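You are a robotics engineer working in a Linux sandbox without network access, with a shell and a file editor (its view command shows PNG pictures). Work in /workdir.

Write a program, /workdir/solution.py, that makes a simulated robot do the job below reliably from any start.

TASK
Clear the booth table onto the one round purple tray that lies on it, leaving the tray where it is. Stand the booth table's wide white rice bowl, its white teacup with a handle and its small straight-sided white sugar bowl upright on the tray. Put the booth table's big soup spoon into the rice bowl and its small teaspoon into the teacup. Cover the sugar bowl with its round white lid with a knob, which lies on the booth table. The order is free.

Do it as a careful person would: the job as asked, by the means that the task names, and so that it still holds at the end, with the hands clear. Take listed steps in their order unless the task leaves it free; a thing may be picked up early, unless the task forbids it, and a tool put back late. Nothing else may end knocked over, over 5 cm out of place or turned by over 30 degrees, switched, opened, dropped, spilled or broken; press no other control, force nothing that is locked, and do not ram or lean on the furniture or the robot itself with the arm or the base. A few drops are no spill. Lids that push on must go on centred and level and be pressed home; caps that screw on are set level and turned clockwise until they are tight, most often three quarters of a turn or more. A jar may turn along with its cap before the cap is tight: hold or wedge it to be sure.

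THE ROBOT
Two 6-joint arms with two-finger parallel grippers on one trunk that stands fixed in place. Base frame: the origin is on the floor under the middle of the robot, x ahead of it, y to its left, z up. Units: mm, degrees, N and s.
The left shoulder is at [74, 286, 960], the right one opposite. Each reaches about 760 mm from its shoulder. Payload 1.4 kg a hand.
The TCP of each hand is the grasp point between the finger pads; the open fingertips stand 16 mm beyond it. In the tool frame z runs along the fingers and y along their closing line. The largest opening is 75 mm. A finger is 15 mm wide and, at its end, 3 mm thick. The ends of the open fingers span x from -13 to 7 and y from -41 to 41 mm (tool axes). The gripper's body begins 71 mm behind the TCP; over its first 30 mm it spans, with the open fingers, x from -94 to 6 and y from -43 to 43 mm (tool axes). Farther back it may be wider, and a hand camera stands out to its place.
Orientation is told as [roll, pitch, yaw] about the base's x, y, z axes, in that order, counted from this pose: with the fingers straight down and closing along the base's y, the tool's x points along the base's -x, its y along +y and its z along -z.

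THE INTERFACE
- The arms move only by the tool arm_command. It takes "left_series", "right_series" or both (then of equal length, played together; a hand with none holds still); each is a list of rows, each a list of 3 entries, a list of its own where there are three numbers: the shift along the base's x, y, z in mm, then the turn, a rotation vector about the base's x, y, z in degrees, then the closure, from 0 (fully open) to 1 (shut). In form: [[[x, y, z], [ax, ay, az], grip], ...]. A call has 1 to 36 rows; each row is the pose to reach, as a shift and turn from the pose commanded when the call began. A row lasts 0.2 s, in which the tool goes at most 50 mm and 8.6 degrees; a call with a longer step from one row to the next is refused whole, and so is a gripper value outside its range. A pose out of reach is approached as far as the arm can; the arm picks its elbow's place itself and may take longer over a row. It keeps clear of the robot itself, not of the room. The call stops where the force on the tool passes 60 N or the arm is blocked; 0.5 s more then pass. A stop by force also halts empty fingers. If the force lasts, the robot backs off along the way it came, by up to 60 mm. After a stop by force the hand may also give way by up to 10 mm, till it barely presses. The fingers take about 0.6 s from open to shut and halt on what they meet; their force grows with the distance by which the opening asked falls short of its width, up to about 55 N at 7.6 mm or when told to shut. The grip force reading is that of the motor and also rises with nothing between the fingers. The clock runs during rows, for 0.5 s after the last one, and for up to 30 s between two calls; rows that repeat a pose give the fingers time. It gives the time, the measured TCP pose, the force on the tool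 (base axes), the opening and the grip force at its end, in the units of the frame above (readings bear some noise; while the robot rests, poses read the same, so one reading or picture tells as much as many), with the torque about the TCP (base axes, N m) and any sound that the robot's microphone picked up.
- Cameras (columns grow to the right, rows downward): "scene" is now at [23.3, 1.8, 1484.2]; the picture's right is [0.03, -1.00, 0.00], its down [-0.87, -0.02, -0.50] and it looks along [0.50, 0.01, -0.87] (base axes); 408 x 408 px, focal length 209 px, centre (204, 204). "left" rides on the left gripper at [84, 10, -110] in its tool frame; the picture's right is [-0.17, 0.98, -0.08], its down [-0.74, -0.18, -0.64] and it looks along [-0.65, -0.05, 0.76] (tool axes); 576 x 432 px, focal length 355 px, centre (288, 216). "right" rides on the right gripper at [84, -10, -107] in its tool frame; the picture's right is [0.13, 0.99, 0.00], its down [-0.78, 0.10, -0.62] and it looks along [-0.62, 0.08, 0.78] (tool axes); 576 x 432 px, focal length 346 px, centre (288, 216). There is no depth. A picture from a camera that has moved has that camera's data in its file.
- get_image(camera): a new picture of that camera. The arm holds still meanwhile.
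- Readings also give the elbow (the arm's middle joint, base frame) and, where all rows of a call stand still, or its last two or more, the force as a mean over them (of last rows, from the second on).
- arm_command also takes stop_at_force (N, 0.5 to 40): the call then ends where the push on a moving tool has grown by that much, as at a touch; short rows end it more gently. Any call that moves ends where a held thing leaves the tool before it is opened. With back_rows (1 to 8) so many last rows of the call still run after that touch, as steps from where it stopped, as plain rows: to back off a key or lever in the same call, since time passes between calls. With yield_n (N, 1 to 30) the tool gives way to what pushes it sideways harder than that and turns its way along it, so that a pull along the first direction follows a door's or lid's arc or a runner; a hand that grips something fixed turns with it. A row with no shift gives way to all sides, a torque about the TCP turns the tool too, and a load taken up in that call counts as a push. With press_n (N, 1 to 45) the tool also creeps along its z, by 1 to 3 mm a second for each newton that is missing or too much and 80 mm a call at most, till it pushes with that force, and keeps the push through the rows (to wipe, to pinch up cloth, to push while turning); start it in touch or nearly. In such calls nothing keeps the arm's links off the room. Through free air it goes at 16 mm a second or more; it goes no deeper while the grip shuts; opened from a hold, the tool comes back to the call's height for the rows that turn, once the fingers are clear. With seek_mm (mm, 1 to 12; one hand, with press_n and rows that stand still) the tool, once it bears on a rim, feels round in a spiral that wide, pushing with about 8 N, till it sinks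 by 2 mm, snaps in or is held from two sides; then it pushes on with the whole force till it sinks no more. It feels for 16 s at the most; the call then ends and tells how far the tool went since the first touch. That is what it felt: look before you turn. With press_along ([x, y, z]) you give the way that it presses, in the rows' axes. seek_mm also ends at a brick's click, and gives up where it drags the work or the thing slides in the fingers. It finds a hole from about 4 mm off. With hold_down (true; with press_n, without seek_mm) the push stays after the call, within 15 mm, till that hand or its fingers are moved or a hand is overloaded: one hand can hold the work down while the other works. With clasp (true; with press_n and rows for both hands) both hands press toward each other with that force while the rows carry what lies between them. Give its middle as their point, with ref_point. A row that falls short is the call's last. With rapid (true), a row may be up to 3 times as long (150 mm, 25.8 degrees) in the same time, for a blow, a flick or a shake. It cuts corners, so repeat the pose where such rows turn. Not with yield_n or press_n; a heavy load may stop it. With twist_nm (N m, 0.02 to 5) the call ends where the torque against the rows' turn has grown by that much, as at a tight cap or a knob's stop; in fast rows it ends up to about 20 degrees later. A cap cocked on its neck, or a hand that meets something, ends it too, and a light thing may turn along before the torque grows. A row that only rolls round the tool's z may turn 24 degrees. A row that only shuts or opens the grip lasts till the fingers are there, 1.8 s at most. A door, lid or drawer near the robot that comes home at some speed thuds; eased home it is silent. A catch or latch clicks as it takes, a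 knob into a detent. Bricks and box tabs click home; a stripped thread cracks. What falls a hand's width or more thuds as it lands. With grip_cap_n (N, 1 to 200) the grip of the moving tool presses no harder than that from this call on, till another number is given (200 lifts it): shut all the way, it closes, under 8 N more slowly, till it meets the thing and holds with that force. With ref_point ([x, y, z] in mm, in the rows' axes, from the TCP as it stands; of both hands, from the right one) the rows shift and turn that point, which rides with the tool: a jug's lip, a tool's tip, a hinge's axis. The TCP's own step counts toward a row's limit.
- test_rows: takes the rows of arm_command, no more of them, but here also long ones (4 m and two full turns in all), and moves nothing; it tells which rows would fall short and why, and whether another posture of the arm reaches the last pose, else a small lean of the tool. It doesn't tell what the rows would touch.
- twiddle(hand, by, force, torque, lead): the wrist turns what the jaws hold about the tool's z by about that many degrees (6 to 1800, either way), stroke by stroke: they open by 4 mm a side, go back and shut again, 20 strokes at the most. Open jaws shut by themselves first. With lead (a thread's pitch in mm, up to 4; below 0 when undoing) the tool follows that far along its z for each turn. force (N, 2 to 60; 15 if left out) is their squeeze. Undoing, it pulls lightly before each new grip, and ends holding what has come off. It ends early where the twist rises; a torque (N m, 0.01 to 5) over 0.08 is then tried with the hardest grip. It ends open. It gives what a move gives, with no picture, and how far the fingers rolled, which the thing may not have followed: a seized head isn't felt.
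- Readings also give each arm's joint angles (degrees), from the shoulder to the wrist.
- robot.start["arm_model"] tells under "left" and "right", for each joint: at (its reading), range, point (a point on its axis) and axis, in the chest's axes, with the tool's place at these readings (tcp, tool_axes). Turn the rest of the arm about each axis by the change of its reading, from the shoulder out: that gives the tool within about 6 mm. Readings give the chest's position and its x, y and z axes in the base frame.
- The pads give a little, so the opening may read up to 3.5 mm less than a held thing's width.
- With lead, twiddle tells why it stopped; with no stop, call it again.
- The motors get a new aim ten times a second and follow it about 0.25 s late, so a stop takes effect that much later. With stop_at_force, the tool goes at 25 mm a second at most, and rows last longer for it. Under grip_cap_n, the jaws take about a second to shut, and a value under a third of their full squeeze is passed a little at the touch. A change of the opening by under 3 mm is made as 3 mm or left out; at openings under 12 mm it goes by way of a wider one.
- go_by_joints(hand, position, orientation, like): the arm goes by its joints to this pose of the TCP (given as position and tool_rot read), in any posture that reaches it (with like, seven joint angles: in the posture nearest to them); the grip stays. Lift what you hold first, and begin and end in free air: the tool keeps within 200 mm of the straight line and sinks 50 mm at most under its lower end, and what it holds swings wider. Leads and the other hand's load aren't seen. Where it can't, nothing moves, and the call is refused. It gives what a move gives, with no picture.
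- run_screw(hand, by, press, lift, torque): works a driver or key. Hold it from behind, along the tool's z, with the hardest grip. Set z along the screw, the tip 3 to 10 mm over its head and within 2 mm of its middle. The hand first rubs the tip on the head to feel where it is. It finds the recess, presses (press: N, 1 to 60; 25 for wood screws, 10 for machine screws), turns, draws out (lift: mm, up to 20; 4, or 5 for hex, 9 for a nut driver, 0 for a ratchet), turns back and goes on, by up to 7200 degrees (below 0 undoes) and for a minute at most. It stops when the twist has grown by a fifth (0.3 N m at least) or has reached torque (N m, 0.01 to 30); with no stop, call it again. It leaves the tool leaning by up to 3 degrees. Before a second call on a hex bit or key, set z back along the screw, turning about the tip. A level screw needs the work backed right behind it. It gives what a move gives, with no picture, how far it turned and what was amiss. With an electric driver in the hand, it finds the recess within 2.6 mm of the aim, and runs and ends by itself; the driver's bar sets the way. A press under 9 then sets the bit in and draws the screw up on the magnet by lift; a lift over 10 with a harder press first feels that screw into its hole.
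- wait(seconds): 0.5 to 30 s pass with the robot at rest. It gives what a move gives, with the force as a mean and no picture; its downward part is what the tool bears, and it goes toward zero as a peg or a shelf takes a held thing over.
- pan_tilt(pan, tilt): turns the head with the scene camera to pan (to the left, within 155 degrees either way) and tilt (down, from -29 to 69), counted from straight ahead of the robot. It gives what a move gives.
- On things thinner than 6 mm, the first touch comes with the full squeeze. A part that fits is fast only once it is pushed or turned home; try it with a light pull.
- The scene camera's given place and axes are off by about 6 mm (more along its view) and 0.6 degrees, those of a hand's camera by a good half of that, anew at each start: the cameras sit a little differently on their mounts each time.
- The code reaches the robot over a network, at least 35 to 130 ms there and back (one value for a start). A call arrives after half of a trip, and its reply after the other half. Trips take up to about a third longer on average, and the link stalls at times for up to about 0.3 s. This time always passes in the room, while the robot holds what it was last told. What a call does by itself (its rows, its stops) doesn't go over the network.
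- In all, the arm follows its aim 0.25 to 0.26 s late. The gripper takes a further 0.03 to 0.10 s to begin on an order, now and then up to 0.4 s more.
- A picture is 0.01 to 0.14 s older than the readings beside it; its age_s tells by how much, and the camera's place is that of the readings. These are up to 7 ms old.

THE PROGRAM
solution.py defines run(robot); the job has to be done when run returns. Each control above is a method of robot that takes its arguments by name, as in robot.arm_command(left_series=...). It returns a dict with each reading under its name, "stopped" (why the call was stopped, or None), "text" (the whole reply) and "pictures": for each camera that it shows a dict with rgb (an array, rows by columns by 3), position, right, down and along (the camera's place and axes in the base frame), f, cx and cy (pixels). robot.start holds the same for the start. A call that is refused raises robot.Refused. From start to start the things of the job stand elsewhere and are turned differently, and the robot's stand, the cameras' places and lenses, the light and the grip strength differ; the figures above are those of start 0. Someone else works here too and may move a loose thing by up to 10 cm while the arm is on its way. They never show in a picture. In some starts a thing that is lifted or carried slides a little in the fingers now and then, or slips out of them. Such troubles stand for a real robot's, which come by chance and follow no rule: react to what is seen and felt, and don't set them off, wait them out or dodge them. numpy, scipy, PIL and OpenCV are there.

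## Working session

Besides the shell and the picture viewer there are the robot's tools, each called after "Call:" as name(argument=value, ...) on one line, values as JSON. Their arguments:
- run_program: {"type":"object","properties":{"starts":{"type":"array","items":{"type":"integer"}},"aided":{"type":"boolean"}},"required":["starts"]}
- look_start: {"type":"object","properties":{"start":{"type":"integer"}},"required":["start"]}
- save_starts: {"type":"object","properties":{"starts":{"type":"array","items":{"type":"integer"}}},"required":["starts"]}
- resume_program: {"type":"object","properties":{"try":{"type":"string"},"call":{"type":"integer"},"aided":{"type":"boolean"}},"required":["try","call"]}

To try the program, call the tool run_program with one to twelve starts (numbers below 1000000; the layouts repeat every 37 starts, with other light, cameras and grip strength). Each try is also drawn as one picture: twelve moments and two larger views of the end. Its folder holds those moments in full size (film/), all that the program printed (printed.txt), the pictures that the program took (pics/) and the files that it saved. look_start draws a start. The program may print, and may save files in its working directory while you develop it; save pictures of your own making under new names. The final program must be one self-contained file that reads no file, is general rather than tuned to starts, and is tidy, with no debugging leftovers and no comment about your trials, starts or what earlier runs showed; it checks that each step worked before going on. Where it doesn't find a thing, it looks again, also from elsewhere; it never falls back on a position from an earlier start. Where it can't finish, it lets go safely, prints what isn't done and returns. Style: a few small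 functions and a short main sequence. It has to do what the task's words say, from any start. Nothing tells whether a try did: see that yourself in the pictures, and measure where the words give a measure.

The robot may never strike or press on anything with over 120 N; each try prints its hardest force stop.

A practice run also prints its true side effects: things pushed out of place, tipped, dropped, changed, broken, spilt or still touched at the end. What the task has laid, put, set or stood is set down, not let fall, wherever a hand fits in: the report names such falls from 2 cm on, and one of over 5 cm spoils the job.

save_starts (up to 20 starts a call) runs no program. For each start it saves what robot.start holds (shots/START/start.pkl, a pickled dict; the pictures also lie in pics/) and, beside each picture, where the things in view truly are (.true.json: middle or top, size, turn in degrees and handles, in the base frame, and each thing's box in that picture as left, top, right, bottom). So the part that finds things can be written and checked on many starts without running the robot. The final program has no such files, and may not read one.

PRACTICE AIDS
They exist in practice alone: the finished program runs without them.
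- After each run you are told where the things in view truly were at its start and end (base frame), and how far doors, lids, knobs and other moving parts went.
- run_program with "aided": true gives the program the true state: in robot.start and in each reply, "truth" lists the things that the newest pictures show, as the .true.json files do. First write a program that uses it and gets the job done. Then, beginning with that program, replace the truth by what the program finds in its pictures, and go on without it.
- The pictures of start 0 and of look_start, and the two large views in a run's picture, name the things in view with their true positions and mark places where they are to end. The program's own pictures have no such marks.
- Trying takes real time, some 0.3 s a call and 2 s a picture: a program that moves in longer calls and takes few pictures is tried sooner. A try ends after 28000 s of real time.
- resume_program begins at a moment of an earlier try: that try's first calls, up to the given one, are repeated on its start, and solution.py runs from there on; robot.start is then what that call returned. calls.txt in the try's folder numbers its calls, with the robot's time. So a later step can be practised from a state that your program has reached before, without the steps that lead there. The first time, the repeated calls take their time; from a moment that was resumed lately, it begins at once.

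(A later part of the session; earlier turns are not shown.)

```bash
cd /workdir && cat src/b_plan.py
```

```text
# ---------------------------------------------------------------- planning

def hand_balls(opening):
    """Balls (x, y, z, radius in tool axes) that cover the hand; the first four are the fingers' ends."""
    fingers = [(-3, 2, 8, 8), (-6, 4, -8, 11), (-4, 9, -32, 14), (-24, 7, -32, 13), (-4, 13, -56, 17), (-44, 13, -56, 18)]
    balls = [(x, side * (opening / 2 + y), z, r) for x, y, z, r in fingers for side in (-1, 1)]
    balls += [(x, y, -82, 20) for x in (-79, -12) for y in (-31, 0, 31)]
    return np.array(balls + [(-44, 0, -125, 38), (-44, 0, -175, 42), (20, 0, -120, 12), (55, 0, -118, 14), (90, 0, -116, 24)], float)


def thing_balls(name):
    """Balls (x, y, z, radius in its own axes) that cover a thing."""
    shape = SHAPES[name]
    if name in SPOONS:
        return np.array([(x * shape.length, 0, 9, 8) for x in np.linspace(-0.46, 0.4, 7)])
    ring = (shape.radius - 12) * level_vector(np.arange(0, 360, 30.0)) + (shape.top - 12) * UP
    foot = 18 * level_vector(np.arange(0, 360, 90.0)) + 12 * UP
    handle = [(57, 0, 45), (50, 0, 30)] if name == "teacup" else np.empty((0, 3))
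    if name == "lid":
        ring[:, 2] = 12
    return np.pad(np.vstack([ring, foot, handle]), ((0, 0), (0, 1)), constant_values=12)


def gap_to(name, pose, points):
    """The distances of points from a thing."""
    local, shape = (points - place(pose)) @ pose[:3, :3], SHAPES[name]
    if name in SPOONS:
        local[..., 0] -= np.clip(local[..., 0], -shape.length / 2, shape.length / 2)
        return norm(local - 6 * UP) - 12
    out, over = norm(local[..., :2]) - shape.radius, local[..., 2] - shape.top
    if name == "tray":
        out = np.abs(out + 7) - 7
    gap = np.hypot(np.maximum(out, 0), np.maximum(over, 0)) + np.minimum(np.maximum(out, over), 0)
    return np.minimum(gap, norm(local - (52, 0, 41)) - 18) if name == "teacup" else gap


def plate_gap(points):
    return norm(np.maximum(np.abs(points - PLATE_MIDDLE) - PLATE_HALF, 0))


def clearance(world, pose, balls, skip=(), table=True):
    """The least gap between balls that ride on each pose and the things, the table and the robot's plate and shoulders."""
    points = carried(pose, balls[:, :3])
    gap = plate_gap(points) - PLATE_MARGIN
    for shoulder in SHOULDERS.values():
        gap = np.minimum(gap, norm(points - shoulder) - SHOULDER_SIZE)
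    if table:
        gap = np.minimum(gap, points[..., 2] - world.table + 8)
    for name, where in world.poses.items():
        if name not in skip:
            gap = np.minimum(gap, gap_to(name, where, points))
    return (gap - balls[:, 3]).min(-1)


def off_plate(pose, balls):
    """The same pose, pushed ahead till the balls that ride on it are clear of the robot's plate."""
    poses = frame(np.outer(range(0, 120, 2), (1, 0, 0))) @ pose
    return poses[np.argmax(clearance(World(), poses, balls, table=False) > 6)]


def crowding(gap, least=6.0, ample=24.0):
    return np.where(gap < least, np.inf, 2.0 * (np.maximum(ample - gap, 0) / (ample - least)) ** 2)


def strain(hand, pose):
    """How near to the joints' limits tool poses are; infinite beyond them."""
    joints = joints_of(hand, pose)
    room = np.minimum(joints - JOINT_RANGES[hand][0], JOINT_RANGES[hand][1] - joints)
    return np.where(room.min(-1) < 0, np.inf, (np.maximum(1 - room / (10, 10, 25, 8, 20, 10), 0) ** 2).sum(-1))


def doubt(world, poses):
    """A cost for tool poses like those that have led to nothing."""
    return sum(1.5 * np.exp(-((poses - pose)[..., :3, :3] ** 2).sum((-1, -2)) / 0.4 - (apart(poses, pose) / 70) ** 2)
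               for pose in world.failed)


def hand_cost(world, hand, name, poses):
    """The cost of tool poses in which a hand takes or leaves the named thing."""
    cost = strain(hand, poses) + 0.3 * strain(hand, shifted(poses, 30 * UP)) + doubt(world, poses)
    fit = np.isfinite(cost)
    balls = hand_balls(GRASP_OPENING)
    cost[fit] += crowding(np.minimum(clearance(world, poses[fit], balls[4:], (name,)),
                                     clearance(world, poses[fit], balls[:4], (name, HOMES.get(name)), table=False)))
    return cost


def holds_of(name):
    """The ways to hold a thing, as tool poses in its own axes, and their costs."""
    shape = SHAPES[name]
    if name in SPOONS:
        along, yaw, lean = combinations((-15, 0, 22, 44), (0, 180), (-50, -40, -28, -14, 0, 10, 20, 30, 38))
        holds = tool((shape.grip_at + along)[:, None] * (1, 0, 0) + 7 * UP, yaw, 0, lean) @ frame((3, 0, -10))
        return holds, (lean / 35) ** 2 + (along / 20) ** 2
    if name == "lid":
        yaw, lean = combinations(range(0, 360, 15), range(-30, 56, 5))
        return tool(KNOB_HEIGHT * UP, yaw, 0, lean) @ frame((1.5, 0, -5)), ((lean - 10) / 30) ** 2
    around, flip, lean = combinations(range(0, 360, 15), (-1, 1), (-25, -12, 0, 10, 20, 28, 35, 42, 48, 54))
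    point = (shape.rim - 6 * np.tan(np.radians(shape.flare))) * level_vector(around) + (shape.top - 6) * UP
    costs = np.where((name == "teacup") & (np.abs(wrap(around)) < 60), np.inf, (lean / 40) ** 2 + (lean / 54) ** 12)
    return tool(point, around + 90 * flip, flip * shape.flare, lean) @ frame((4, 0, 0)), costs


def grasps_of(name):
    """For each hold (columns) the tool poses that lead to it, and their costs: a spoon turns in line as the fingers shut."""
    holds, costs = holds_of(name)
    skew, roll = combinations(*(((0, -20, 20, -35, 35), (0, -15, 15, -28, 28)) if name in SPOONS else ((0,), (0,))))
    pinch = carried(holds, np.array([(-3, 0, 10)]))[:, 0]
    grasps = frame(pinch, "ZX", skew[:, None], roll[:, None]) @ frame(-pinch) @ holds
    return grasps, costs / 2 + ((skew / 15) ** 2 + (roll / 10) ** 2)[:, None]


def load_cost(world, name, poses):
    """The cost of leaving a thing in these poses, by how close it comes to others."""
    gap = clearance(world, poses, thing_balls(name), (name, HOMES.get(name)), table=False)
    return 0.3 * crowding(gap, 3.0, 15.0)


def seats_in(name, dish):
    """The poses in which a lid or spoon may be left on or in the dish with this pose, and their costs."""
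    if name == "lid":
        yaw = np.arange(0, 360, 15.0)
        return frame(place(dish) + LID_SEAT * UP, "Z", yaw), np.zeros(len(yaw))
    shape = SHAPES[name]
    yaw, steeper, roll = combinations(range(0, 360, 15), (0, 8), range(-60, 61, 15))
    head = place(dish) + shape.seat[0] * level_vector(yaw) + shape.seat[1] * UP
    poses = frame(head, "ZYX", yaw, shape.pitch + steeper, roll) @ frame((shape.head[0] - shape.length / 2, 0, -6))
    return poses, (roll / 35) ** 2 + steeper / 8


def standing(points, step=15):
    """Upright poses at these points, turned every way."""
    return frame(np.reshape(points, (-1, 1, 3)), "Z", np.arange(0, 360.0, step)).reshape(-1, 4, 4)


def pair_costs(world, hand, name, poses):
    """The costs of each hold (columns) on the thing in each of these poses (rows)."""
    holds, cost = holds_of(name)
    return hand_cost(world, hand, name, poses[:, None] @ holds) + cost / 2


@dataclass
class Move:
    """One hand takes a thing with a grasp, carries it with a hold and leaves it in the goal pose."""
    cost: float
    name: str
    hand: str
    grasp: np.ndarray
    hold: np.ndarray
    goal: np.ndarray
    final: bool


RELAY_COST = 3.0


def best_grasps(world, hand, name):
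    """For each hold the best grasp and its cost; a thing that seems just out of reach is tried all the same."""
    (grasps, grasp_costs), pose = grasps_of(name), world.poses[name]
    for nearer in (0, 12, 24):
        supposed = shifted(pose, nearer * level_vector(heading(SHOULDERS[hand] - place(pose))))
        costs = hand_cost(world, hand, name, supposed @ grasps) + grasp_costs + nearer
        if np.isfinite(costs.min()):
            break
    return grasps[costs.argmin(0), range(costs.shape[1])], costs.min(0)


def seating_costs(name):
    """A spoon held near its head takes the fingers into its dish, and a hand that leans far cannot see under the lid."""
    holds = holds_of(name)[0]
    if name in SPOONS:
        return np.where(carried(holds, np.array([(-3, 0, 10)]))[:, 0, 0] > -25, np.inf, 0)
    return 16 * np.maximum(-holds[:, 2, 0] - 0.57, 0) * (name == "lid")


def plan_move(world, name, goals, goal_costs):
    """The best move to one of the goals, or else to a bare place from which a hand can take it there."""
    holds, moves, grasps, take, leave = holds_of(name)[0], [], {}, {}, {}
    goal_costs = (goal_costs + load_cost(world, name, goals) + (norm(turn_between(world.poses[name], goals)) / 240) ** 2)[:, None]
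    for hand in SHOULDERS:
        grasps[hand], take[hand] = best_grasps(world, hand, name)
        leave[hand] = pair_costs(world, hand, name, goals) + goal_costs + seating_costs(name)
        total = take[hand] + leave[hand]
        goal, k = np.unravel_index(total.argmin(), total.shape)
        moves.append(Move(total.min(), name, hand, grasps[hand][k], holds[k], goals[goal], True))
    if min(move.cost for move in moves) > RELAY_COST + min(cost.min() for cost in leave.values()) and len(world.bare):
        stops = standing(world.bare, 30 if name in SPOONS else 90)
        there = {hand: pair_costs(world, hand, name, stops) for hand in SHOULDERS}
        onward = np.min([(there[hand] + leave[hand].min(0)).min(1) for hand in SHOULDERS], 0)
        onward = 1.2 * onward + crowding(clearance(world, stops, thing_balls(name), (name,), table=False), 20.0, 60.0)
        for hand in SHOULDERS:
            total = take[hand] + 0.3 * there[hand] + (onward + apart(stops, world.poses[name]) / 500)[:, None]
            stop, k = np.unravel_index(total.argmin(), total.shape)
            moves.append(Move(total.min() + RELAY_COST, name, hand, grasps[hand][k], holds[k], stops[stop], False))
    return min(moves, key=lambda move: move.cost)


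def slot_costs(world, dish, slots):
    """How hard it is to stand a dish at each slot and to bring its lid or spoon there."""
    bare, total = World({"tray": world.poses["tray"]}), 0.0
    extra = next(name for name, home in HOMES.items() if home == dish)
    seats, seat_costs = seats_in(extra, np.eye(4))
    every = len(seats) if extra == "lid" else 2
    for name, goals, costs in ((dish, np.eye(4)[None], np.zeros(1)), (extra, seats[::every], seat_costs[::every])):
        poses, options = (frame(slots)[:, None] @ goals).reshape(-1, 4, 4), []
        for hand in SHOULDERS:
            take = pair_costs(bare, hand, name, world.poses[name][None])[0] if name in world.poses else np.zeros(1)
            take = np.minimum(take if name in SPOONS else take.min(), RELAY_COST)
            leave = (pair_costs(bare, hand, name, poses) + seating_costs(name) + take).min(1)
            options.append((leave.reshape(len(slots), -1) + costs).min(1))
        total = total + np.min(options, 0) * (2.0 if name == "lid" else 1.0)
    return total


def tray_slots(world):
    """The places on the half of the tray that faces the robot."""
    middle = place(world.poses["tray"])
    rings = [out * level_vector(heading(-middle) + np.arange(-108, 109, step)) for out, step in ((TRAY_USABLE, 6), (112, 9), (75, 18), (30, 54))]
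    return middle + np.vstack(rings) + TRAY_FLOOR * UP


def share_tray(world, dishes):
    """A place for every known dish: a slot for the named ones, clear of the others and easy to reach."""
    slots = tray_slots(world)
    options = {dish: slots if dish in dishes else place(world.poses[dish])[None] for dish in DISHES if dish in world.poses}
    index = dict(zip(options, np.ix_(*(range(len(places)) for places in options.values()))))
    total = sum(slot_costs(world, dish, slots)[index[dish]] for dish in dishes)
    for a, b in itertools.combinations(options, 2):
        if a in dishes or b in dishes:
            gap = norm(options[a][index[a]] - options[b][index[b]]) - SHAPES[a].radius - SHAPES[b].radius
            total = total + crowding(gap, 8.0, 45.0) + crowding(gap, 8.0, 18.0)
    if not np.isfinite(total.min()):
        raise Failed("there is no room within reach on the tray")
    return {dish: options[dish][k] for dish, k in zip(options, np.unravel_index(total.argmin(), total.shape))}


def plan_dish(world, dishes):
    """The next move of a dish toward the tray; the one that will stand between the others goes first."""
    slots = share_tray(world, dishes)
    middle = np.mean(list(slots.values()), 0)
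    moves = [plan_move(world, dish, standing(slots[dish]), 0.0) for dish in dishes]
    return min(moves, key=lambda move: move.cost + norm(slots[move.name] - middle) / 20)


def arc(hand, start, end, height):
    """Poses from start to end that swing round the shoulder at this height at least, without tipping the hand."""
    def terms(pose):
        offset = place(pose) - SHOULDERS[hand]
        yaw, side, lean = tool_angles(pose)
        return np.array([heading(offset), norm(offset[:2]), pose[2, 3], wrap(yaw - heading(offset)), side, lean])

    corners = np.array([terms(start), terms(start), terms(end), terms(end)])
    corners[1:3, 2] = np.maximum(corners[1:3, 2], height)
    way = np.vstack([np.linspace(corners[k], corners[k + 1], count) for k, count in enumerate((16, 48, 16))])
    points = SHOULDERS[hand] * (1, 1, 0) + way[:, 1:2] * level_vector(way[:, 0]) + way[:, 2:3] * UP
    from_ends = np.minimum(norm(points - points[0]), norm(points - points[-1]))
    margin = np.outer(np.minimum(from_ends / 60, 1), (0, 0, 11, 3, 3, 0))
    return within_reach(hand, tool(points, way[:, 0] + way[:, 3], way[:, 4], way[:, 5]), margin)


def by_joints(hand, path):
    """The same arc with its middle straight in the joints' angles, which may tip the hand."""
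    return np.concatenate([path[:16], pose_of(hand, np.linspace(*joints_of(hand, path[[16, -17]]), 48)), path[-16:]])


def plan_path(world, hand, start, end, balls, load=None):
    """The lowest arc on which the hand and its load keep clear of everything; dishes and the lid stay level."""
    paths = [arc(hand, start, end, height) for height in np.arange(min(start[2, 3], end[2, 3], 1100), 1101.0, 10.0)]
    paths = np.array(paths + [by_joints(hand, path) for path in paths if load in (None, *SPOONS)])
    gaps, wanted = clearance(world, paths, balls, (load,)), 22.0
    for k in (0, -1):
        wanted = np.minimum(wanted, gaps[:, k, None] - 3 + apart(paths, paths[:, k, None]) / 2)
    lack = ((wanted - gaps) / np.maximum(wanted - 3, 8)).max(1)
    if lack.min() > 1:
        raise Failed("no clear way for the %s hand" % hand)
    return paths[np.argmax(lack < max(lack.min(), 0) + 0.05)]


def stand_off(world, hand, pose, balls, name):
    """The pose drawn back toward the hand's camera as far as there is room, so that it sees all of the named thing."""
    poses = pose @ frame(np.outer((0, 15, 30, 45, 60), (0.6, 0, -0.8)))
    free = np.isfinite(strain(hand, poses)) & (clearance(world, poses, balls, (name,)) > 14)
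    return poses[np.cumprod(free[1:]).sum()]


def plan_look(world, hand, sight, balls, point, like=None):
    """The cost and pose in which a hand's camera sees a point well; sight is its line of view in tool axes."""
    yaw, side, lean = combinations(range(0, 360, 15), range(-40, 41, 10), range(-30, 41, 10))
    poses = tool(point, yaw, side, lean) @ frame(-sight[1])
    line = carried(poses, np.linspace(*sight, 12))
    cost = (0.3 * strain(hand, poses) + doubt(world, poses) + 3 * (1 + unit(line[:, -1] - line[:, 0])[:, 2])
            + crowding(clearance(world, poses, balls), 15.0, 40.0)
            + crowding(plate_gap(line).min(1), 10.0, 60.0))
    if like is not None:
        cost += (norm(turn_between(like, poses)) / 60) ** 2
    return cost.min(), poses[cost.argmin()]
```

```bash
cd /workdir && cat src/d_see.py
```

```text
# ---------------------------------------------------------------- seeing

def box_corners(low, high):
    return np.array(list(itertools.product(*zip(low, high))), float)


def hand_hulls(pose, opening):
    """The corners of convex bodies that cover the gripper's body and its fingers."""
    finger = np.vstack([box_corners((-12, -1, 16), (6, 5, 17)), box_corners((-60, -1, -72), (6, 34, -52))])
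    hulls = [box_corners((-94, -opening / 2 - 36, -105), (6, opening / 2 + 30, -62))]
    return [carried(pose, hull) for hull in hulls + [(finger + (0, opening / 2, 0)) * (1, side, 1) for side in (-1, 1)]]


def lid_hull():
    ring = level_vector(np.arange(0, 360, 20.0))
    return np.vstack([34 * ring, 40 * ring + 6 * UP, 40 * ring + 11 * UP, 11 * ring + 36 * UP])


def camera_pose(picture):
    pose = frame(picture["position"])
    pose[:3, :3] = Rotation.from_matrix(np.transpose([picture["right"], picture["down"], picture["along"]])).as_matrix()
    return pose


class View:
    """A picture, its camera, and the part of it that the robot does not hide."""

    def __init__(self, picture, hulls=(), error=0.0):
        self.axes, self.eye, self.f = camera_pose(picture)[:3, :3], np.subtract(picture["position"], error), picture["f"]
        self.centre = np.array([picture["cx"], picture["cy"]]) - 0.5
        self.rgb = np.asarray(picture["rgb"], np.float32) + 4
        self.light = np.log(self.rgb.mean(2))
        self.shown = np.ones(self.light.shape, np.float32)
        for hull in [box_corners(PLATE_MIDDLE - PLATE_HALF, PLATE_MIDDLE + PLATE_HALF), *hulls]:
            self.hide(hull)

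    def hide(self, hull):
        points = np.linspace(hull[:, None], hull[None], 30).reshape(-1, 3)
        points = points[(points - self.eye) @ self.axes[:, 2] > 10]
        if len(points):
            cv2.fillConvexPoly(self.shown, cv2.convexHull(np.int32(self.pixels(points))), 0)

    def pixels(self, points):
        local = ((points - self.eye).reshape(-1, 3) @ self.axes).reshape(points.shape)
        return local[..., :2] * (self.f / np.maximum(local[..., 2:], 1)) + self.centre

    def scale(self, point):
        """The size of a pixel at this point."""
        return max((point - self.eye) @ self.axes[:, 2], 90) / self.f

    def sample(self, image, points):
        pixels = np.float32(self.pixels(points)).reshape(1, -1, 2)
        parts = [cv2.remap(image, pixels[:, k:k + 30000], None, cv2.INTER_LINEAR) for k in range(0, pixels.shape[1], 30000)]
        return np.hstack(parts).reshape(points.shape[:-1] + image.shape[2:])

    def marks(self, scale, level=0.25):
        """How much each pixel stands out from its surroundings, from 0 to 1."""
        ground = np.log(cv2.medianBlur(np.uint8(self.rgb - 4), 2 * int(20 / scale + 4) + 1) + 4.0)
        square = ((np.log(self.rgb) - ground) ** 2).mean(2)
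        return np.float32(square / (square + level ** 2))

    def showing(self, name, scale):
        """An image in which the named thing is bright."""
        if name in SPOONS:
            return 0.2 * ndimage.grey_closing(self.marks(scale, 0.35), 2 * int(1.2 / scale) + 1)
        return np.log(self.rgb) @ (0.7, -1.0, 0.3) if name == "tray" else self.light

    def edges(self, showing, blur, sharp=False):
        """The edges of the picture's brightness, and those of an image that shows a thing bright."""
        plain = self.edges_of(self.light, blur, sharp)
        return plain, plain if showing is self.light else self.edges_of(showing, blur, sharp)

    def edges_of(self, light, blur, sharp):
        """For each pixel, the way its edge runs in space with the bright side to the left, and whether it is shown.
        Strong edges count little more than weak ones; if sharp, they count fully only along their crest."""
        down, right = (ndimage.gaussian_filter(light, blur, order) for order in ((1, 0), (0, 1)))
        v, u = (np.indices(light.shape) - self.centre[::-1, None, None]) / self.f
        way = np.cross(np.dstack([u, v, np.ones_like(u)]), np.dstack([right, down, -right * u - down * v])) @ self.axes.T
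        slope = np.hypot(right, down) * blur * 2.5
        crest = ndimage.maximum_filter(slope, 2 * int(1.7 * blur) + 1) if sharp else slope
        way *= (self.shown * slope / (crest + (0.2 if sharp else 0.07)) / (norm(way) + 1e-9))[..., None]
        return np.float32(np.dstack([way, self.shown]))


def curve(points, swell, bright, both_sides=False):
    """Rows (point, tangent, swell, bright) of an outline that has the thing to its left and lies swell outside the points."""
    tangents = np.gradient(points, axis=0, edge_order=2)
    rows = np.column_stack(np.broadcast_arrays(*points.T, *tangents.T, swell, bright, both_sides))
    return np.vstack([rows, rows * (1, 1, 1, -1, -1, -1, 1, 1, 1)]) if both_sides else rows


def handle_line(name, count):
    """Points along a spoon's arched handle, from its end to its neck."""
    shape, part = SHAPES[name], np.linspace(0, 1, count)
    end, neck = shape.handle[0] - shape.length / 2, shape.length / 2 - 2 * shape.head[0] - 4
    rise = np.interp(part, np.linspace(0, 1, 6), (0.17, 0.14, 0.35, 0.68, 0.92, 0.8))
    return np.column_stack([end + part * (neck - end), 0 * part, shape.top * rise])


def outline_of(name, detail=1):
    """The edges by which a thing is known, in its own axes."""
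    shape, ring = SHAPES[name], level_vector(np.arange(0, 360, 15 / detail))
    if name in SPOONS:
        handle = handle_line(name, 12 * detail)
        width = np.interp(np.linspace(0, 1, len(handle)), (0.2, 1), shape.handle)
        head = ring[::2] * (*shape.head, 0) + (shape.length / 2 - shape.head[0], 0, 0.72 * shape.top)
        tip = shape.handle[0] * level_vector(np.linspace(140, 220, 1 + 2 * detail)) + handle[0]
        return np.vstack([part for bright in (0, 1)
                          for part in (curve(handle, width, bright, True), curve(head, 0.5, bright), curve(tip, 0.5, bright))])
    rim = curve(shape.rim * ring + shape.height * UP, shape.lip, 1, name in DISHES)
    return np.vstack([rim, curve(5.5 * ring[::3] + KNOB_HEIGHT * UP, 4.5, 0)]) if name == "lid" else rim


def flanks(profile, eye, count):
    """The outline rows where rays from the eye graze a round body with this profile."""
    out, up = interpolate.pchip_interpolate(range(len(profile)), profile, np.linspace(0, len(profile) - 1, count)).T
    slant = -np.gradient(out) / np.gradient(up)
    cosine = (out + slant * (up - eye[2])) / norm(eye[:2])
    out, up, slant, cosine = np.tile(np.array([out, up, slant, cosine])[:, np.abs(cosine) < 1], 2)[..., None]
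    ways = level_vector(heading(eye) + np.degrees(np.arccos(cosine[:, 0])) * np.repeat((-1, 1), len(out) // 2))
    points = out * ways + up * UP
    return np.pad(np.hstack([points, np.cross(ways + slant * UP, points - eye)]), ((0, 0), (0, 3)))


def outline_in(view, name, pose, detail, blur):
    """A thing's outline as a view shows it in about this pose: with its flanks, less what it hides itself,
    and with the two sides of thin parts moved apart by the blur."""
    outline, profile = outline_of(name, detail), np.array(getattr(SHAPES[name], "profile", ()))
    outline[:, 6] = np.where(outline[:, 8], (outline[:, 6] ** 4 + blur ** 4) ** 0.25, outline[:, 6])
    eye = carried(np.linalg.inv(pose), view.eye[None])[0]
    if not len(profile) or norm(eye) > 380:
        return outline
    outline = np.vstack([outline, flanks(profile, eye, 2 * len(profile) * detail)])
    rays = unit(outline[:, :3] - eye)
    before = outline[:, :3] - np.arange(4, 90, 4)[:, None, None] * rays
    inside = np.interp(before[..., 2] + outline[:, 6], profile[:, 1], profile[:, 0], 0, 0) > norm(before[..., :2]) + 1
    on_wall = outline[:, 8] * unit(np.cross(rays, outline[:, 3:6]))[:, 2] < -0.35
    return outline[~inside.any(0) & ~on_wall]


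def evidence(view, edges, outline, poses, shifts=np.zeros(3)):
    """How well the edges bear out an outline at each of the poses, from 0 to 1; what is hidden counts little."""
    total = shown = 0.0
    for bright in np.unique(outline[:, 7]):
        rows = outline[outline[:, 7] == bright]
        points, tangents = carried(poses, rows[:, :3]), rows[:, 3:6] @ np.swapaxes(poses[..., :3, :3], -1, -2)
        rays = unit(points - view.eye)
        outward = unit(np.cross(rays, tangents))
        found = view.sample(edges[int(bright)], points + rows[:, 6:7] * outward + shifts)
        along = np.einsum("...k,...k", found[..., :3], np.cross(outward, rays))
        if not bright:
            along = 2 * np.abs(along) - 1.15 * np.sqrt(np.einsum("...k,...k", found[..., :3], found[..., :3]))
        total, shown = total + along.sum(-1), shown + found[..., 3].sum(-1)
    return total / (0.7 * shown + 0.3 * len(outline))


def finger_evidence(view, poses, opening):
    """How well a hand's picture shows the dark ends of its fingers at each of the tool poses."""
    corners = np.array([(6, 6.6, -4), (6, 3.1, 16), (6, 0, 16), (-4.7, 0, 16), (-27.4, 0, -14)]) + (0, opening / 2, 0)
    outline = [curve(np.linspace(start, end, count)[1:-1][::-side] * (1, side, 1), 0, 1)
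               for side in (-1, 1) for start, end, count in zip(corners, corners[1:], (10, 5, 5, 8))]
    return evidence(view, view.edges(view.light, 1.3, True), np.vstack(outline), poses)


def peaks(points, scores, spacing, count):
    """The indices of the best points that keep this spacing."""
    found, left = [], np.argsort(-scores)
    while len(left) and len(found) < count:
        found.append(left[0])
        left = left[norm(points[left] - points[left[0]]) > spacing]
    return found


def search(view, name, poses, shifts, step, count):
    """The likeliest poses of a thing among these poses under these shifts, which lie step apart."""
    usual = shifted(poses[len(poses) // 2], shifts.mean(0))
    scale = view.scale(place(usual))
    blur = max(0.55 * step / scale, 0.7)
    edges, outline = view.edges(view.showing(name, scale), blur), outline_in(view, name, usual, 1, np.hypot(blur, 0.6) * scale)
    parts = np.array_split(shifts[:, None, None], 1 + len(shifts) * len(poses) // 2000)
    scores = np.vstack([evidence(view, edges, outline, poses, part) for part in parts])
    return [shifted(poses[scores[k].argmax()], shifts[k]) for k in peaks(shifts, scores.max(1), 4 * step, count)]


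def fit(view, name, pose, spread, pivot=None):
    """The score and the pose near this one that suits the picture best; spread is how far it may be off in each of six ways."""
    scale, random = view.scale(place(pose)), np.random.default_rng(0)
    mean, cover, light, found = np.zeros(6), np.eye(6), view.showing(name, scale), pose
    pivot = outline_of(name)[:, :3].mean(0) if pivot is None else pivot
    blurs = np.array([min(0.6 * spread[0], 2.0), min(0.4 * spread[0], 1.0), 1.0])
    for blur, sharp in zip(np.clip(blurs / scale, 0.7, (9, 9, 1.2)), (spread[0] > 2, True, True)):
        edges, outline = view.edges(light, blur, sharp), outline_in(view, name, found, 3, np.hypot(blur, 0.6) * scale)
        cover = 2 * cover
        for _ in range(6):
            draws = np.clip(np.vstack([mean, random.multivariate_normal(mean, cover, 200)]), -3.5, 3.5)
            steps = draws * spread
            poses = pose @ frame(pivot + steps[:, :3], "XYZ", *steps[:, 3:].T) @ frame(-pivot)
            order = np.argsort(draws ** 2 @ (0.001, 0.001, 0.003, 0.003, 0.003, 0.001) - evidence(view, edges, outline, poses))
            best, found = draws[order[:25]], poses[order[0]]
            mean, cover = best.mean(0), (best - mean).T @ (best - mean) / len(best)
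    return evidence(view, view.edges(light, blur), outline, found), found


def find(view, name, near, reach, close=False):
    """The score and pose of a thing in a hand's picture, within this reach of a pose; close up, its height and turn are known."""
    if name in SPOONS:
        turns, heights, spread = np.arange(-10, 11, 5) if close else np.arange(-180, 180, 5), (-6, 6), (5, 2, 4, 0, 1.5, 2)
        groups = [near @ frame((0, 0, 0), "Z", part) for part in (turns[abs(turns) < 90], turns[abs(turns) >= 90]) if len(part)]
    else:
        groups, heights, spread = [near[None]], KNOWN_HEIGHT if close else ANY_HEIGHT, (4, 4, 3 if close else 6, 2.5, 2.5, 0)
    step = 6 if name == "tray" else 3
    guesses = [guess for poses in groups for guess in search(view, name, poses, grid(0, reach, step, heights), step, 3)]
    return best_of(fit(view, name, guess, spread) for guess in guesses)


def find_again(view, name, near):
    """The score and pose of a round thing that a picture from close by has just shown in this pose."""
    guesses = search(view, name, near[None], grid(0, 10, 2, (-4, -2, 0, 2, 4)), 2, 2)
    return best_of(fit(view, name, guess, (1.5, 1.5, 1, 0.5, 0.5, 0)) for guess in [near, *guesses])


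def find_tipped(view, name, near, pivot, reach):
    """The score and pose of a round thing that may have tipped about a point in its own axes and slid a little."""
    tipped = near @ frame(pivot, "XY", *combinations(range(-24, 25, 4), range(-24, 25, 4))) @ frame(-pivot)
    guesses = [near, *search(view, name, tipped, grid(0, reach, 3, (-6, -3, 0, 3, 6)), 3, 1)]
    steady, moved = (fit(view, name, guess, (2, 2, 2, 4, 4, 0), pivot) for guess in guesses)
    return polished(view, name, moved[1] if moved[0] > steady[0] + 0.08 else steady[1])


def find_inside(view, name, dish):
    """The score and pose of a spoon that leans in the dish with this pose; its handle has to show from the side."""
    shape = SHAPES[name]
    yaw, pitch = combinations(range(0, 360, 4), shape.pitch + np.array([-14, -6, 2]))
    poses = frame(place(dish) + (shape.seat[1] - 10) * UP, "ZY", yaw, pitch) @ frame((shape.head[0] - shape.length / 2, 0, -6))
    guesses = search(view, name, poses[poses[:, :3, 0] @ unit(place(dish) - view.eye) < 0.85], grid(0, 24, 3), 3, 2)
    score, pose = best_of(fit(view, name, guess, (4, 3, 3, 8, 3, 2)) for guess in guesses)
    outline = outline_of(name, 3)
    return (score + evidence(view, view.edges(view.light, 1.2), outline[outline[:, 8] > outline[:, 7]], pose)) / 2, pose


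def is_open(view, bowl):
    """Whether the sugar bowl's rim suits a hand's picture better than the lid in its place."""
    return find(view, "sugar bowl", bowl, 36)[0] > find(view, "lid", shifted(bowl, LID_SEAT * UP), 36)[0]


def polished(view, name, pose):
    """The best of several close fits along the line of view, the way in which a picture tells least."""
    toward = unit(view.eye - top_of(name, pose))
    return best_of(fit(view, name, shifted(pose, nearer * toward), (1, 1, 1, 2, 2, 0)) for nearer in (-3, 0, 2, 5))


def best_of(found):
    return max(found, key=lambda pair: pair[0])


def find_tray(view):
    """The score and pose of the purple tray within the robot's reach, in the head's picture."""
    guesses = search(view, "tray", frame([(300, 0, TABLE_HEIGHT)]), grid(0, 900, 15, (-40, 0, 40)), 15, 3)
    return best_of(fit(view, "tray", guess, (8, 8, 30, 0, 0, 0)) for guess in guesses)


def turn_by_handle(view, cup):
    """The score of the teacup's handle, and the cup's pose with its x axis along the handle."""
    outline = curve(np.linspace((48, 0, 52), (64, 0, 48), 8), 4.0, 1, True)
    poses = cup @ frame((0, 0, 0), "Z", np.arange(0, 360, 1.5))
    scores = evidence(view, view.edges(view.light, 1.2), outline, poses)
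    return scores.max(), poses[scores.argmax()]


def spoon_marks(view, marks, name, poses):
    """How much the picture shows a thin mark with a head on plain ground at each of the poses."""
    shape, ring, margin = SHAPES[name], level_vector(np.arange(0, 360, 60.0)), 8 + 2.5 * view.scale(place(poses).mean(0))
    head = np.array([shape.length / 2 - shape.head[0], 0, 0.6 * shape.top])
    handle = handle_line(name, 10)
    body = carried(poses, np.vstack([handle, head + 0.6 * ring * (*shape.head, 0)]))
    ground = carried(poses, np.vstack([handle[:8:2] + (0, margin, 0), handle[:8:2] - (0, margin, 0), handle[0] - (margin + 5, 0, 0),
                                       head + np.delete(ring, 3, 0) * (shape.head[0] + margin, shape.head[1] + margin, 0)]))
    light, shown = view.sample(view.light, ground), view.sample(view.shown, ground) + 1e-3
    usual = np.average(light, 1, shown)
    uneven = np.average(view.sample(marks, ground) + 2 * np.abs(light - usual[:, None]), 1, shown)
    return view.sample(marks, body).mean(1) / (0.7 * view.sample(view.shown, body).mean(1) + 0.3) - uneven


def round_spots(view, world, name, points, count):
    """The likeliest scores and poses of a dish or the lid in the head's picture."""
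    points = points[clearance(world, frame(points), np.array([(0, 0, 20, 20)]), (name,), table=False) > 0]
    if name == "lid":
        light = view.sample(ndimage.uniform_filter(view.light, 7), points + 15 * UP)
        points = points[light >= np.percentile(light, 75)]
    guesses = search(view, name, frame([points.mean(0)]), points - points.mean(0), 5, count)
    return sorted((fit(view, name, guess, (3, 3, 0, 0, 0, 0)) for guess in guesses), key=lambda pair: -pair[0])


def spoon_spots(view, world, name, points, count):
    """The likeliest scores and poses of a spoon in the head's picture."""
    marks = view.marks(view.scale(points.mean(0))) * view.shown
    poses = standing(points[view.sample(ndimage.maximum_filter(marks, 3), points + 8 * UP) > 0.4], 9)
    poses = poses[clearance(world, poses, thing_balls(name)[::2], (name,), table=False) > -4]
    scores = spoon_marks(view, marks, name, poses) if len(poses) else np.empty(0)
    return [(scores[k], poses[k]) for k in peaks(place(poses), scores, 90, count)]


def likely_spots(view, world, name, points, count):
    return (spoon_spots if name in SPOONS else round_spots)(view, world, name, points, count)
```

```bash
cd /workdir && cat src/c_arm.py src/dev.py; cat t_ly.py; cat ed.py build.sh tr.sh
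```

```text
# ---------------------------------------------------------------- moving

class Arm:
    """One arm, with the pose that it is told to take (aim) and the one that it reads (pose)."""

    def __init__(self, robot, hand):
        self.robot, self.hand, self.opening = robot, hand, MAX_OPENING
        self.read(robot.start)
        self.aim = self.bound_for = self.pose
        self.move, self.weight = None, 0.0
        self.mount = np.linalg.inv(self.pose) @ camera_pose(robot.start["pictures"][hand])
        self.sight = carried(self.mount, np.array([(0, 0, 0), (0, -65, 283)]))
        self.mount_errors = grid(0, 13, 1, range(-13, 14))
        self.mount_evidence = -(norm(self.mount_errors) / 50) ** 2
        self.pose_in(robot.start["pictures"][hand])

    def read(self, reply):
        self.pose = frame(reply[self.hand + "_position"], "xyz", *reply[self.hand + "_tool_rot"]) @ tool((0, 0, 0), 0, 0, 0)
        self.width, self.elbow = reply[self.hand + "_grip_width"], np.array(reply[self.hand + "_elbow"])
        self.joints = list(reply[self.hand + "_joint angles"])

    def holds(self):
        return self.opening == 0 and self.width > 0.8

    def balls(self):
        """Balls in tool axes that cover the hand and what it holds, which may sag."""
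        balls = hand_balls(max(self.width, self.opening))
        if not self.holds():
            return balls
        load = np.vstack([thing_balls(self.move.name) - (0, 0, sag, 0) for sag in (0, 7 * self.weight)])
        return np.vstack([balls, np.column_stack([carried(np.linalg.inv(self.move.hold), load[:, :3]), load[:, 3]])])

    def pose_in(self, picture):
        """Takes the pose that goes with a picture; where it shows the open fingers tells how far the camera sits off its place."""
        self.pose = camera_pose(picture) @ np.linalg.inv(self.mount)
        if self.opening == MAX_OPENING:
            self.mount_evidence += finger_evidence(View(picture), self.pose @ frame(self.mount_errors), self.width) ** 3

    def view(self):
        picture = self.robot.get_image(camera=self.hand)["pictures"][self.hand]
        self.pose_in(picture)
        error = self.pose[:3, :3] @ self.mount_errors[self.mount_evidence.argmax()]
        SPY.log[-1]["error"] = error; print("#", SPY.n, "mount", self.hand, error @ self.pose[:3, :3], file=SPY.trace)
        return View(picture, hand_hulls(self.pose, self.width), error)

    def hulls(self):
        """The corners of convex bodies that cover the arm."""
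        joints = [SHOULDERS[self.hand], self.elbow, carried(self.pose, 1.4 * WRIST_IN_TOOL[None])[0], place(self.pose)]
        boxes = [box_corners(joint - 40, joint + 40) for joint in joints]
        return [np.vstack(pair) for pair in zip(boxes, boxes[1:])]

    def stay(self):
        """Makes the pose that the arm reads its aim."""
        self.aim = self.pose
        angles = Rotation.from_matrix((self.aim @ tool((0, 0, 0), 0, 0, 0))[:3, :3]).as_euler("xyz", degrees=True)
        with suppress(self.robot.Refused):
            self.read(self.robot.go_by_joints(hand=self.hand, position=place(self.aim).tolist(),
                                              orientation=angles.tolist(), like=self.joints))
            say("   stayed", place(self.pose) - place(self.aim))

    def send(self, poses):
        """One call with a row for each pose; a stop ends the step."""
        rows = [[(place(pose) - place(self.aim)).tolist(), turn_between(self.aim, pose).tolist(),
                 1 - self.opening / MAX_OPENING] for pose in poses]
        try:
            reply = self.robot.arm_command(**{self.hand + "_series": rows})
        except self.robot.Refused as refusal:
            raise Failed("the %s arm refused: %s" % (self.hand, refusal)) from None
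        self.read(reply)
        self.aim = poses[-1]
        if reply["stopped"] or "out of reach" in reply["text"] or norm(place(self.aim) - place(self.pose)) > 45:
            self.stay()
            raise Failed("the %s arm stopped: %s" % (self.hand, reply["stopped"] or "it fell short"))

    def follow(self, path, pace):
        """Moves the aim along the poses, gently at both ends."""
        path = np.concatenate([self.aim[None], path])
        shifts, turns = np.diff(place(path), axis=0), turn_between(path[:-1], path[1:])
        length = np.r_[0, np.cumsum(np.maximum(norm(shifts) / 46, norm(turns) / 8.2) / pace + 1e-9)]
        count = int(np.ceil(length[-1])) + 2
        speed = np.minimum(np.minimum(np.arange(count), np.arange(count)[::-1]) + 1, 3)
        marks = np.interp(np.cumsum(speed) / speed.sum() * length[-1], length, np.arange(len(path)))
        legs = np.minimum(marks.astype(int), len(shifts) - 1)
        poses = [stepped(path[k], part * shifts[k], part * turns[k]) for k, part in zip(legs, marks - legs)]
        for first in range(0, count, 36):
            self.send(poses[first:first + 36])

    def droop(self, joints):
        """How far the weights of the hand and of its load turn each joint back."""
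        poses = pose_of(self.hand, joints + np.eye(7, 6))
        energy = HAND_WEIGHT * poses[:, 2, 3]
        if self.weight:
            middle = carried(poses @ np.linalg.inv(self.move.hold), SHAPES[self.move.name].top / 2 * UP[None])
            energy += self.weight * middle[:, 0, 2]
        return (energy[:6] - energy[6]) / JOINT_STIFFNESS

    def ease(self, target, pace=0.2):
        """Goes straight to a pose close by, with each joint's aim ahead by as much as weight and friction hold it back."""
        now, aim, goal = joints_of(self.hand, np.array([self.pose, self.aim, *within_reach(self.hand, target[None])]))
        moves = np.minimum(np.abs(goal - now) / 0.15, 1)
        lead = moves * np.sign(goal - now) * JOINT_LAG + (1 - moves) * np.clip(aim - now - self.droop(now), -JOINT_LAG, JOINT_LAG)
        self.follow(off_plate(pose_of(self.hand, goal + lead + self.droop(goal)), hand_balls(self.width))[None], pace)

    def settle(self, target):
        """Eases to a pose till the hand is right over or under it."""
        for _ in range(3):
            self.ease(target)
            if apart(self.pose, target) < 1.2:
                break

    def travel(self, world, target):
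        """Goes clear of everything to a pose, more slowly with a load, and sees that the load is still there."""
        self.bound_for, load = target, self.move.name if self.opening == 0 else None
        if self.holds() or not load:
            path = plan_path(world, self.hand, self.aim, off_plate(target, self.balls()), self.balls(), load)
            self.follow(path, 0.6 if load else 1.0)
        if load and not self.holds():
            raise Failed("the %s has left the fingers" % load)

    def grip(self, opening):
        self.opening = min(opening, MAX_OPENING)
        self.send([self.aim] * 3)

    def let_go(self, away):
        """Leaves the load's weight to what it rests on, opens the fingers and draws them away."""
        self.weight = 0.0
        with suppress(Failed):
            self.follow(self.pose[None], 0.2)
        self.grip(self.width + 16)
        self.ease(shifted(self.pose, away))

    def touch_down(self, target, beyond, step=4.0):
        """Sinks to the target and at most so far beyond it; tells whether the hand came to bear on something."""
        reached = [6 * step, 5 * step]
        for height in np.arange(4 * step, -beyond - 1, -step):
            self.ease(shifted(target, height * UP))
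            reached.append(self.pose[2, 3] - target[2, 3])
            if np.ptp(reached[-3:]) < 0.7 * step and reached[-1] - height > 6 + 2 * self.weight:
                return True
        return False


# ---------------------------------------------------------------- dev helpers
import pickle, os, time, traceback
np.set_printoptions(precision=1, suppress=True, linewidth=200)
NAMES={'used rice bowl':'rice bowl','used teacup':'teacup','sugar bowl':'sugar bowl','sugar bowl lid':'lid','used soup spoon':'soup spoon','teaspoon':'teaspoon','tray':'tray','serving tray':'tray'}
class Spy:
    def __init__(s,robot):
        s.r=robot; s.start=robot.start; s.Refused=robot.Refused; s.T={}; s.log=[]; s.eases=[]; s.last=robot.start; s.tag=''; s.n=0; s.trace=open('trace.txt','w'); s.note(robot.start); s.t0=time.time()
    def note(s,d):
        for t in d.get('truth',[]) or []:
            if t['name'] in NAMES: s.T[NAMES[t['name']]]=t
    def __getattr__(s,k):
        def f(**kw):
            d=getattr(s.r,k)(**kw); s.note(d); s.n+=1
            if k=='get_image':
                c=kw['camera']; p=dict(d['pictures'][c]); p.pop('rgb')
                s.log.append({**{a:b for a,b in s.last.items() if a not in('pictures','text')},'pictures':{c:p},'cam':c,'tag':s.tag,'T':dict(s.T),'n':s.n,'found':[]})
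                print(s.n,'image',c,s.tag,file=s.trace)
            elif 'left_position' in d:
                s.last=d
                for h in ('left','right'):
                    if h+'_series' in kw:
                        extra=[l for l in d['text'].split('\n') if not l.startswith(('left_','right_','time','chest','head','left joints','right joints'))]
                        print(s.n,d['time'],h[0],len(kw[h+'_series']),np.array(kw[h+'_series'][-1][0]),d[h+'_position'],d[h+'_tool_rot'],'F',d[h+'_wrist_force'],'w',d[h+'_grip_width'],d[h+'_grip_force'],extra or '',file=s.trace)
                        if extra: print('  !!',s.n,str(extra)[:200])
            s.trace.flush()
            return d
        return f
    def show(s,n):
        t=s.T.get(n); return t and (t.get('centre'),t['yaw'],t.get('tilt'),t.get('foot_top_z'))
    def save(s): pickle.dump(s.log,open('log.pkl','wb')); pickle.dump(s.eases,open('eases.pkl','wb'))
def say(*a):
    print('#',SPY.n,*a,file=SPY.trace)
    if a[0] not in('MOVE','   lid at','   touch','   head error'): print(SPY.n,*a)
def note(what,name,score,pose,view=None):
    if pose is None: return print('#  ',what,name,'none',file=SPY.trace)
    print('#  ',SPY.n,what,name,'%.2f'%score,carried(pose,SHAPES[name].top/2*UP[None])[0],'yaw %.0f'%heading(pose[:3,0]),'tilt',tilt_between(np.eye(4),pose)[:2],SPY.show(name) or '',file=SPY.trace)
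    if view is not None or what=='survey':
        SPY.log[-1]['found'].append((name,pose.copy(),score,what)); SPY.log[-1]['tag']+='%s %s %.2f '%(what,name,score)
def true_pose(name,t,z):
    c=np.array(t.get('centre',t.get('top'))); c[2]=t['foot_top_z'][0] if 'foot_top_z' in t else z
    if name=='teacup': c-=13*level_vector(t['yaw'])
    return frame(c,'Z',t['yaw'])
def lid_at(arm,target):
    if SPY.T:
        R=frame((0,0,0),'Z',tool_angles(target)[0])[:3,:3]
        say('   lid at',(place(arm.pose)-place(target))@R,'true',(np.subtract(SPY.show('lid')[0],SPY.show('sugar bowl')[0])-44*UP)@R,SPY.show('lid')[2],SPY.show('sugar bowl'))
_ease=Arm.ease
def ease(s,target,pace=0.2):
    p,a=s.pose,s.aim; _ease(s,target,pace)
    if 'SPY' in globals(): SPY.eases.append((SPY.n,s.hand,s.move.name if s.holds() else '',p,a,target,s.aim,s.pose))
Arm.ease=ease
_run=globals().get('run')
def run(robot):
    global SPY
    SPY=Spy(robot)
    try: globals().get('main',_run)(SPY)
    finally: SPY.save(); print('real %.0fs'%(time.time()-SPY.t0))
from lab import *
def find_lying(view, name, point):
    """The score and pose of a dish that has tipped over at about this point of the table."""
    shape = SHAPES[name]
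    poses = frame(point + 0.62 * shape.top * UP, "ZY", *combinations(range(0, 360, 24), (25, 55, 80))) @ frame(-shape.top / 2 * UP)
    scale, shifts = view.scale(point), grid(0, 60, 4)
    edges, guesses = view.edges(view.light, 2.5 / scale), []
    for pose in poses:
        scores = evidence(view, edges, outline_in(view, name, pose, 1, 2.5), pose, shifts[:, None])
        guesses.append((scores.max(), shifted(pose, shifts[scores.argmax()])))
    guesses.sort(key=lambda pair: -pair[0])
    return best_of(fit(view, name, guess, (4, 4, 5, 7, 7, 0)) for _, guess in guesses[:3])
if __name__=='__main__':
  ims=[]
  for e in load('runs/023_start25'):
    t=e['T']['sugar bowl']
    if e['cam']=='scene' or t['tilt']<20: continue
    v=view_of(e); c=np.array(t['centre'])
    if v.sample(v.shown,c+35*level_vector(np.arange(0,360,30.))).mean()<0.75: continue
    t0=time.time(); s,P=find_lying(v,'sugar bowl',c*(1,1,0)+(15,-10,765)); print(e['n'],'%.2f'%s,carried(P,32*UP[None])[0],'tilt %.0f dir %.0f'%(tilt(P),heading(P[:3,2])),c,t['tilt'],'d %.0f'%norm(v.eye-c),'%.1fs'%(time.time()-t0), 'upright %.2f'%find(v,'sugar bowl',frame(c*(1,1,0)+765*UP),40)[0],'cup %.2f'%find_lying(v,'teacup',c*(1,1,0)+(15,-10,765))[0])
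    ims.append(zoom(v,[('sugar bowl',P,(0,255,0))],'%d %.2f'%(e['n'],s),2,(100,100)))
  mont(ims[:8],'v/a.png',4)
def sub(f,*pairs):
    f='src/'+f+'.py'; s=open(f).read()
    for a,b in zip(pairs[::2],pairs[1::2]):
        assert s.count(a)==1,(f,a,s.count(a))
        s=s.replace(a,b)
    open(f,'w').write(s)
def swap(f,start,end,text):
    f='src/'+f+'.py'; s=open(f).read(); i=s.index(start); j=s.index(end,i) if end else len(s)
    open(f,'w').write(s[:i]+text+s[j:])
cat src/{a_head,b_plan,d_see,c_arm,e_job,dev}.py $1 > solution.py && python3 -c "import runpy; runpy.run_path('solution.py')"
# tr.sh run from to [all]
awk -v a=$2 -v b=$3 -v all=$4 '{n=($1=="#")?$2:$1} n+0>=a && n+0<=b && ($1=="#" || (all && $2!="image"))' runs/$1/trace.txt | grep -v " mount " | cut -c1-190
```

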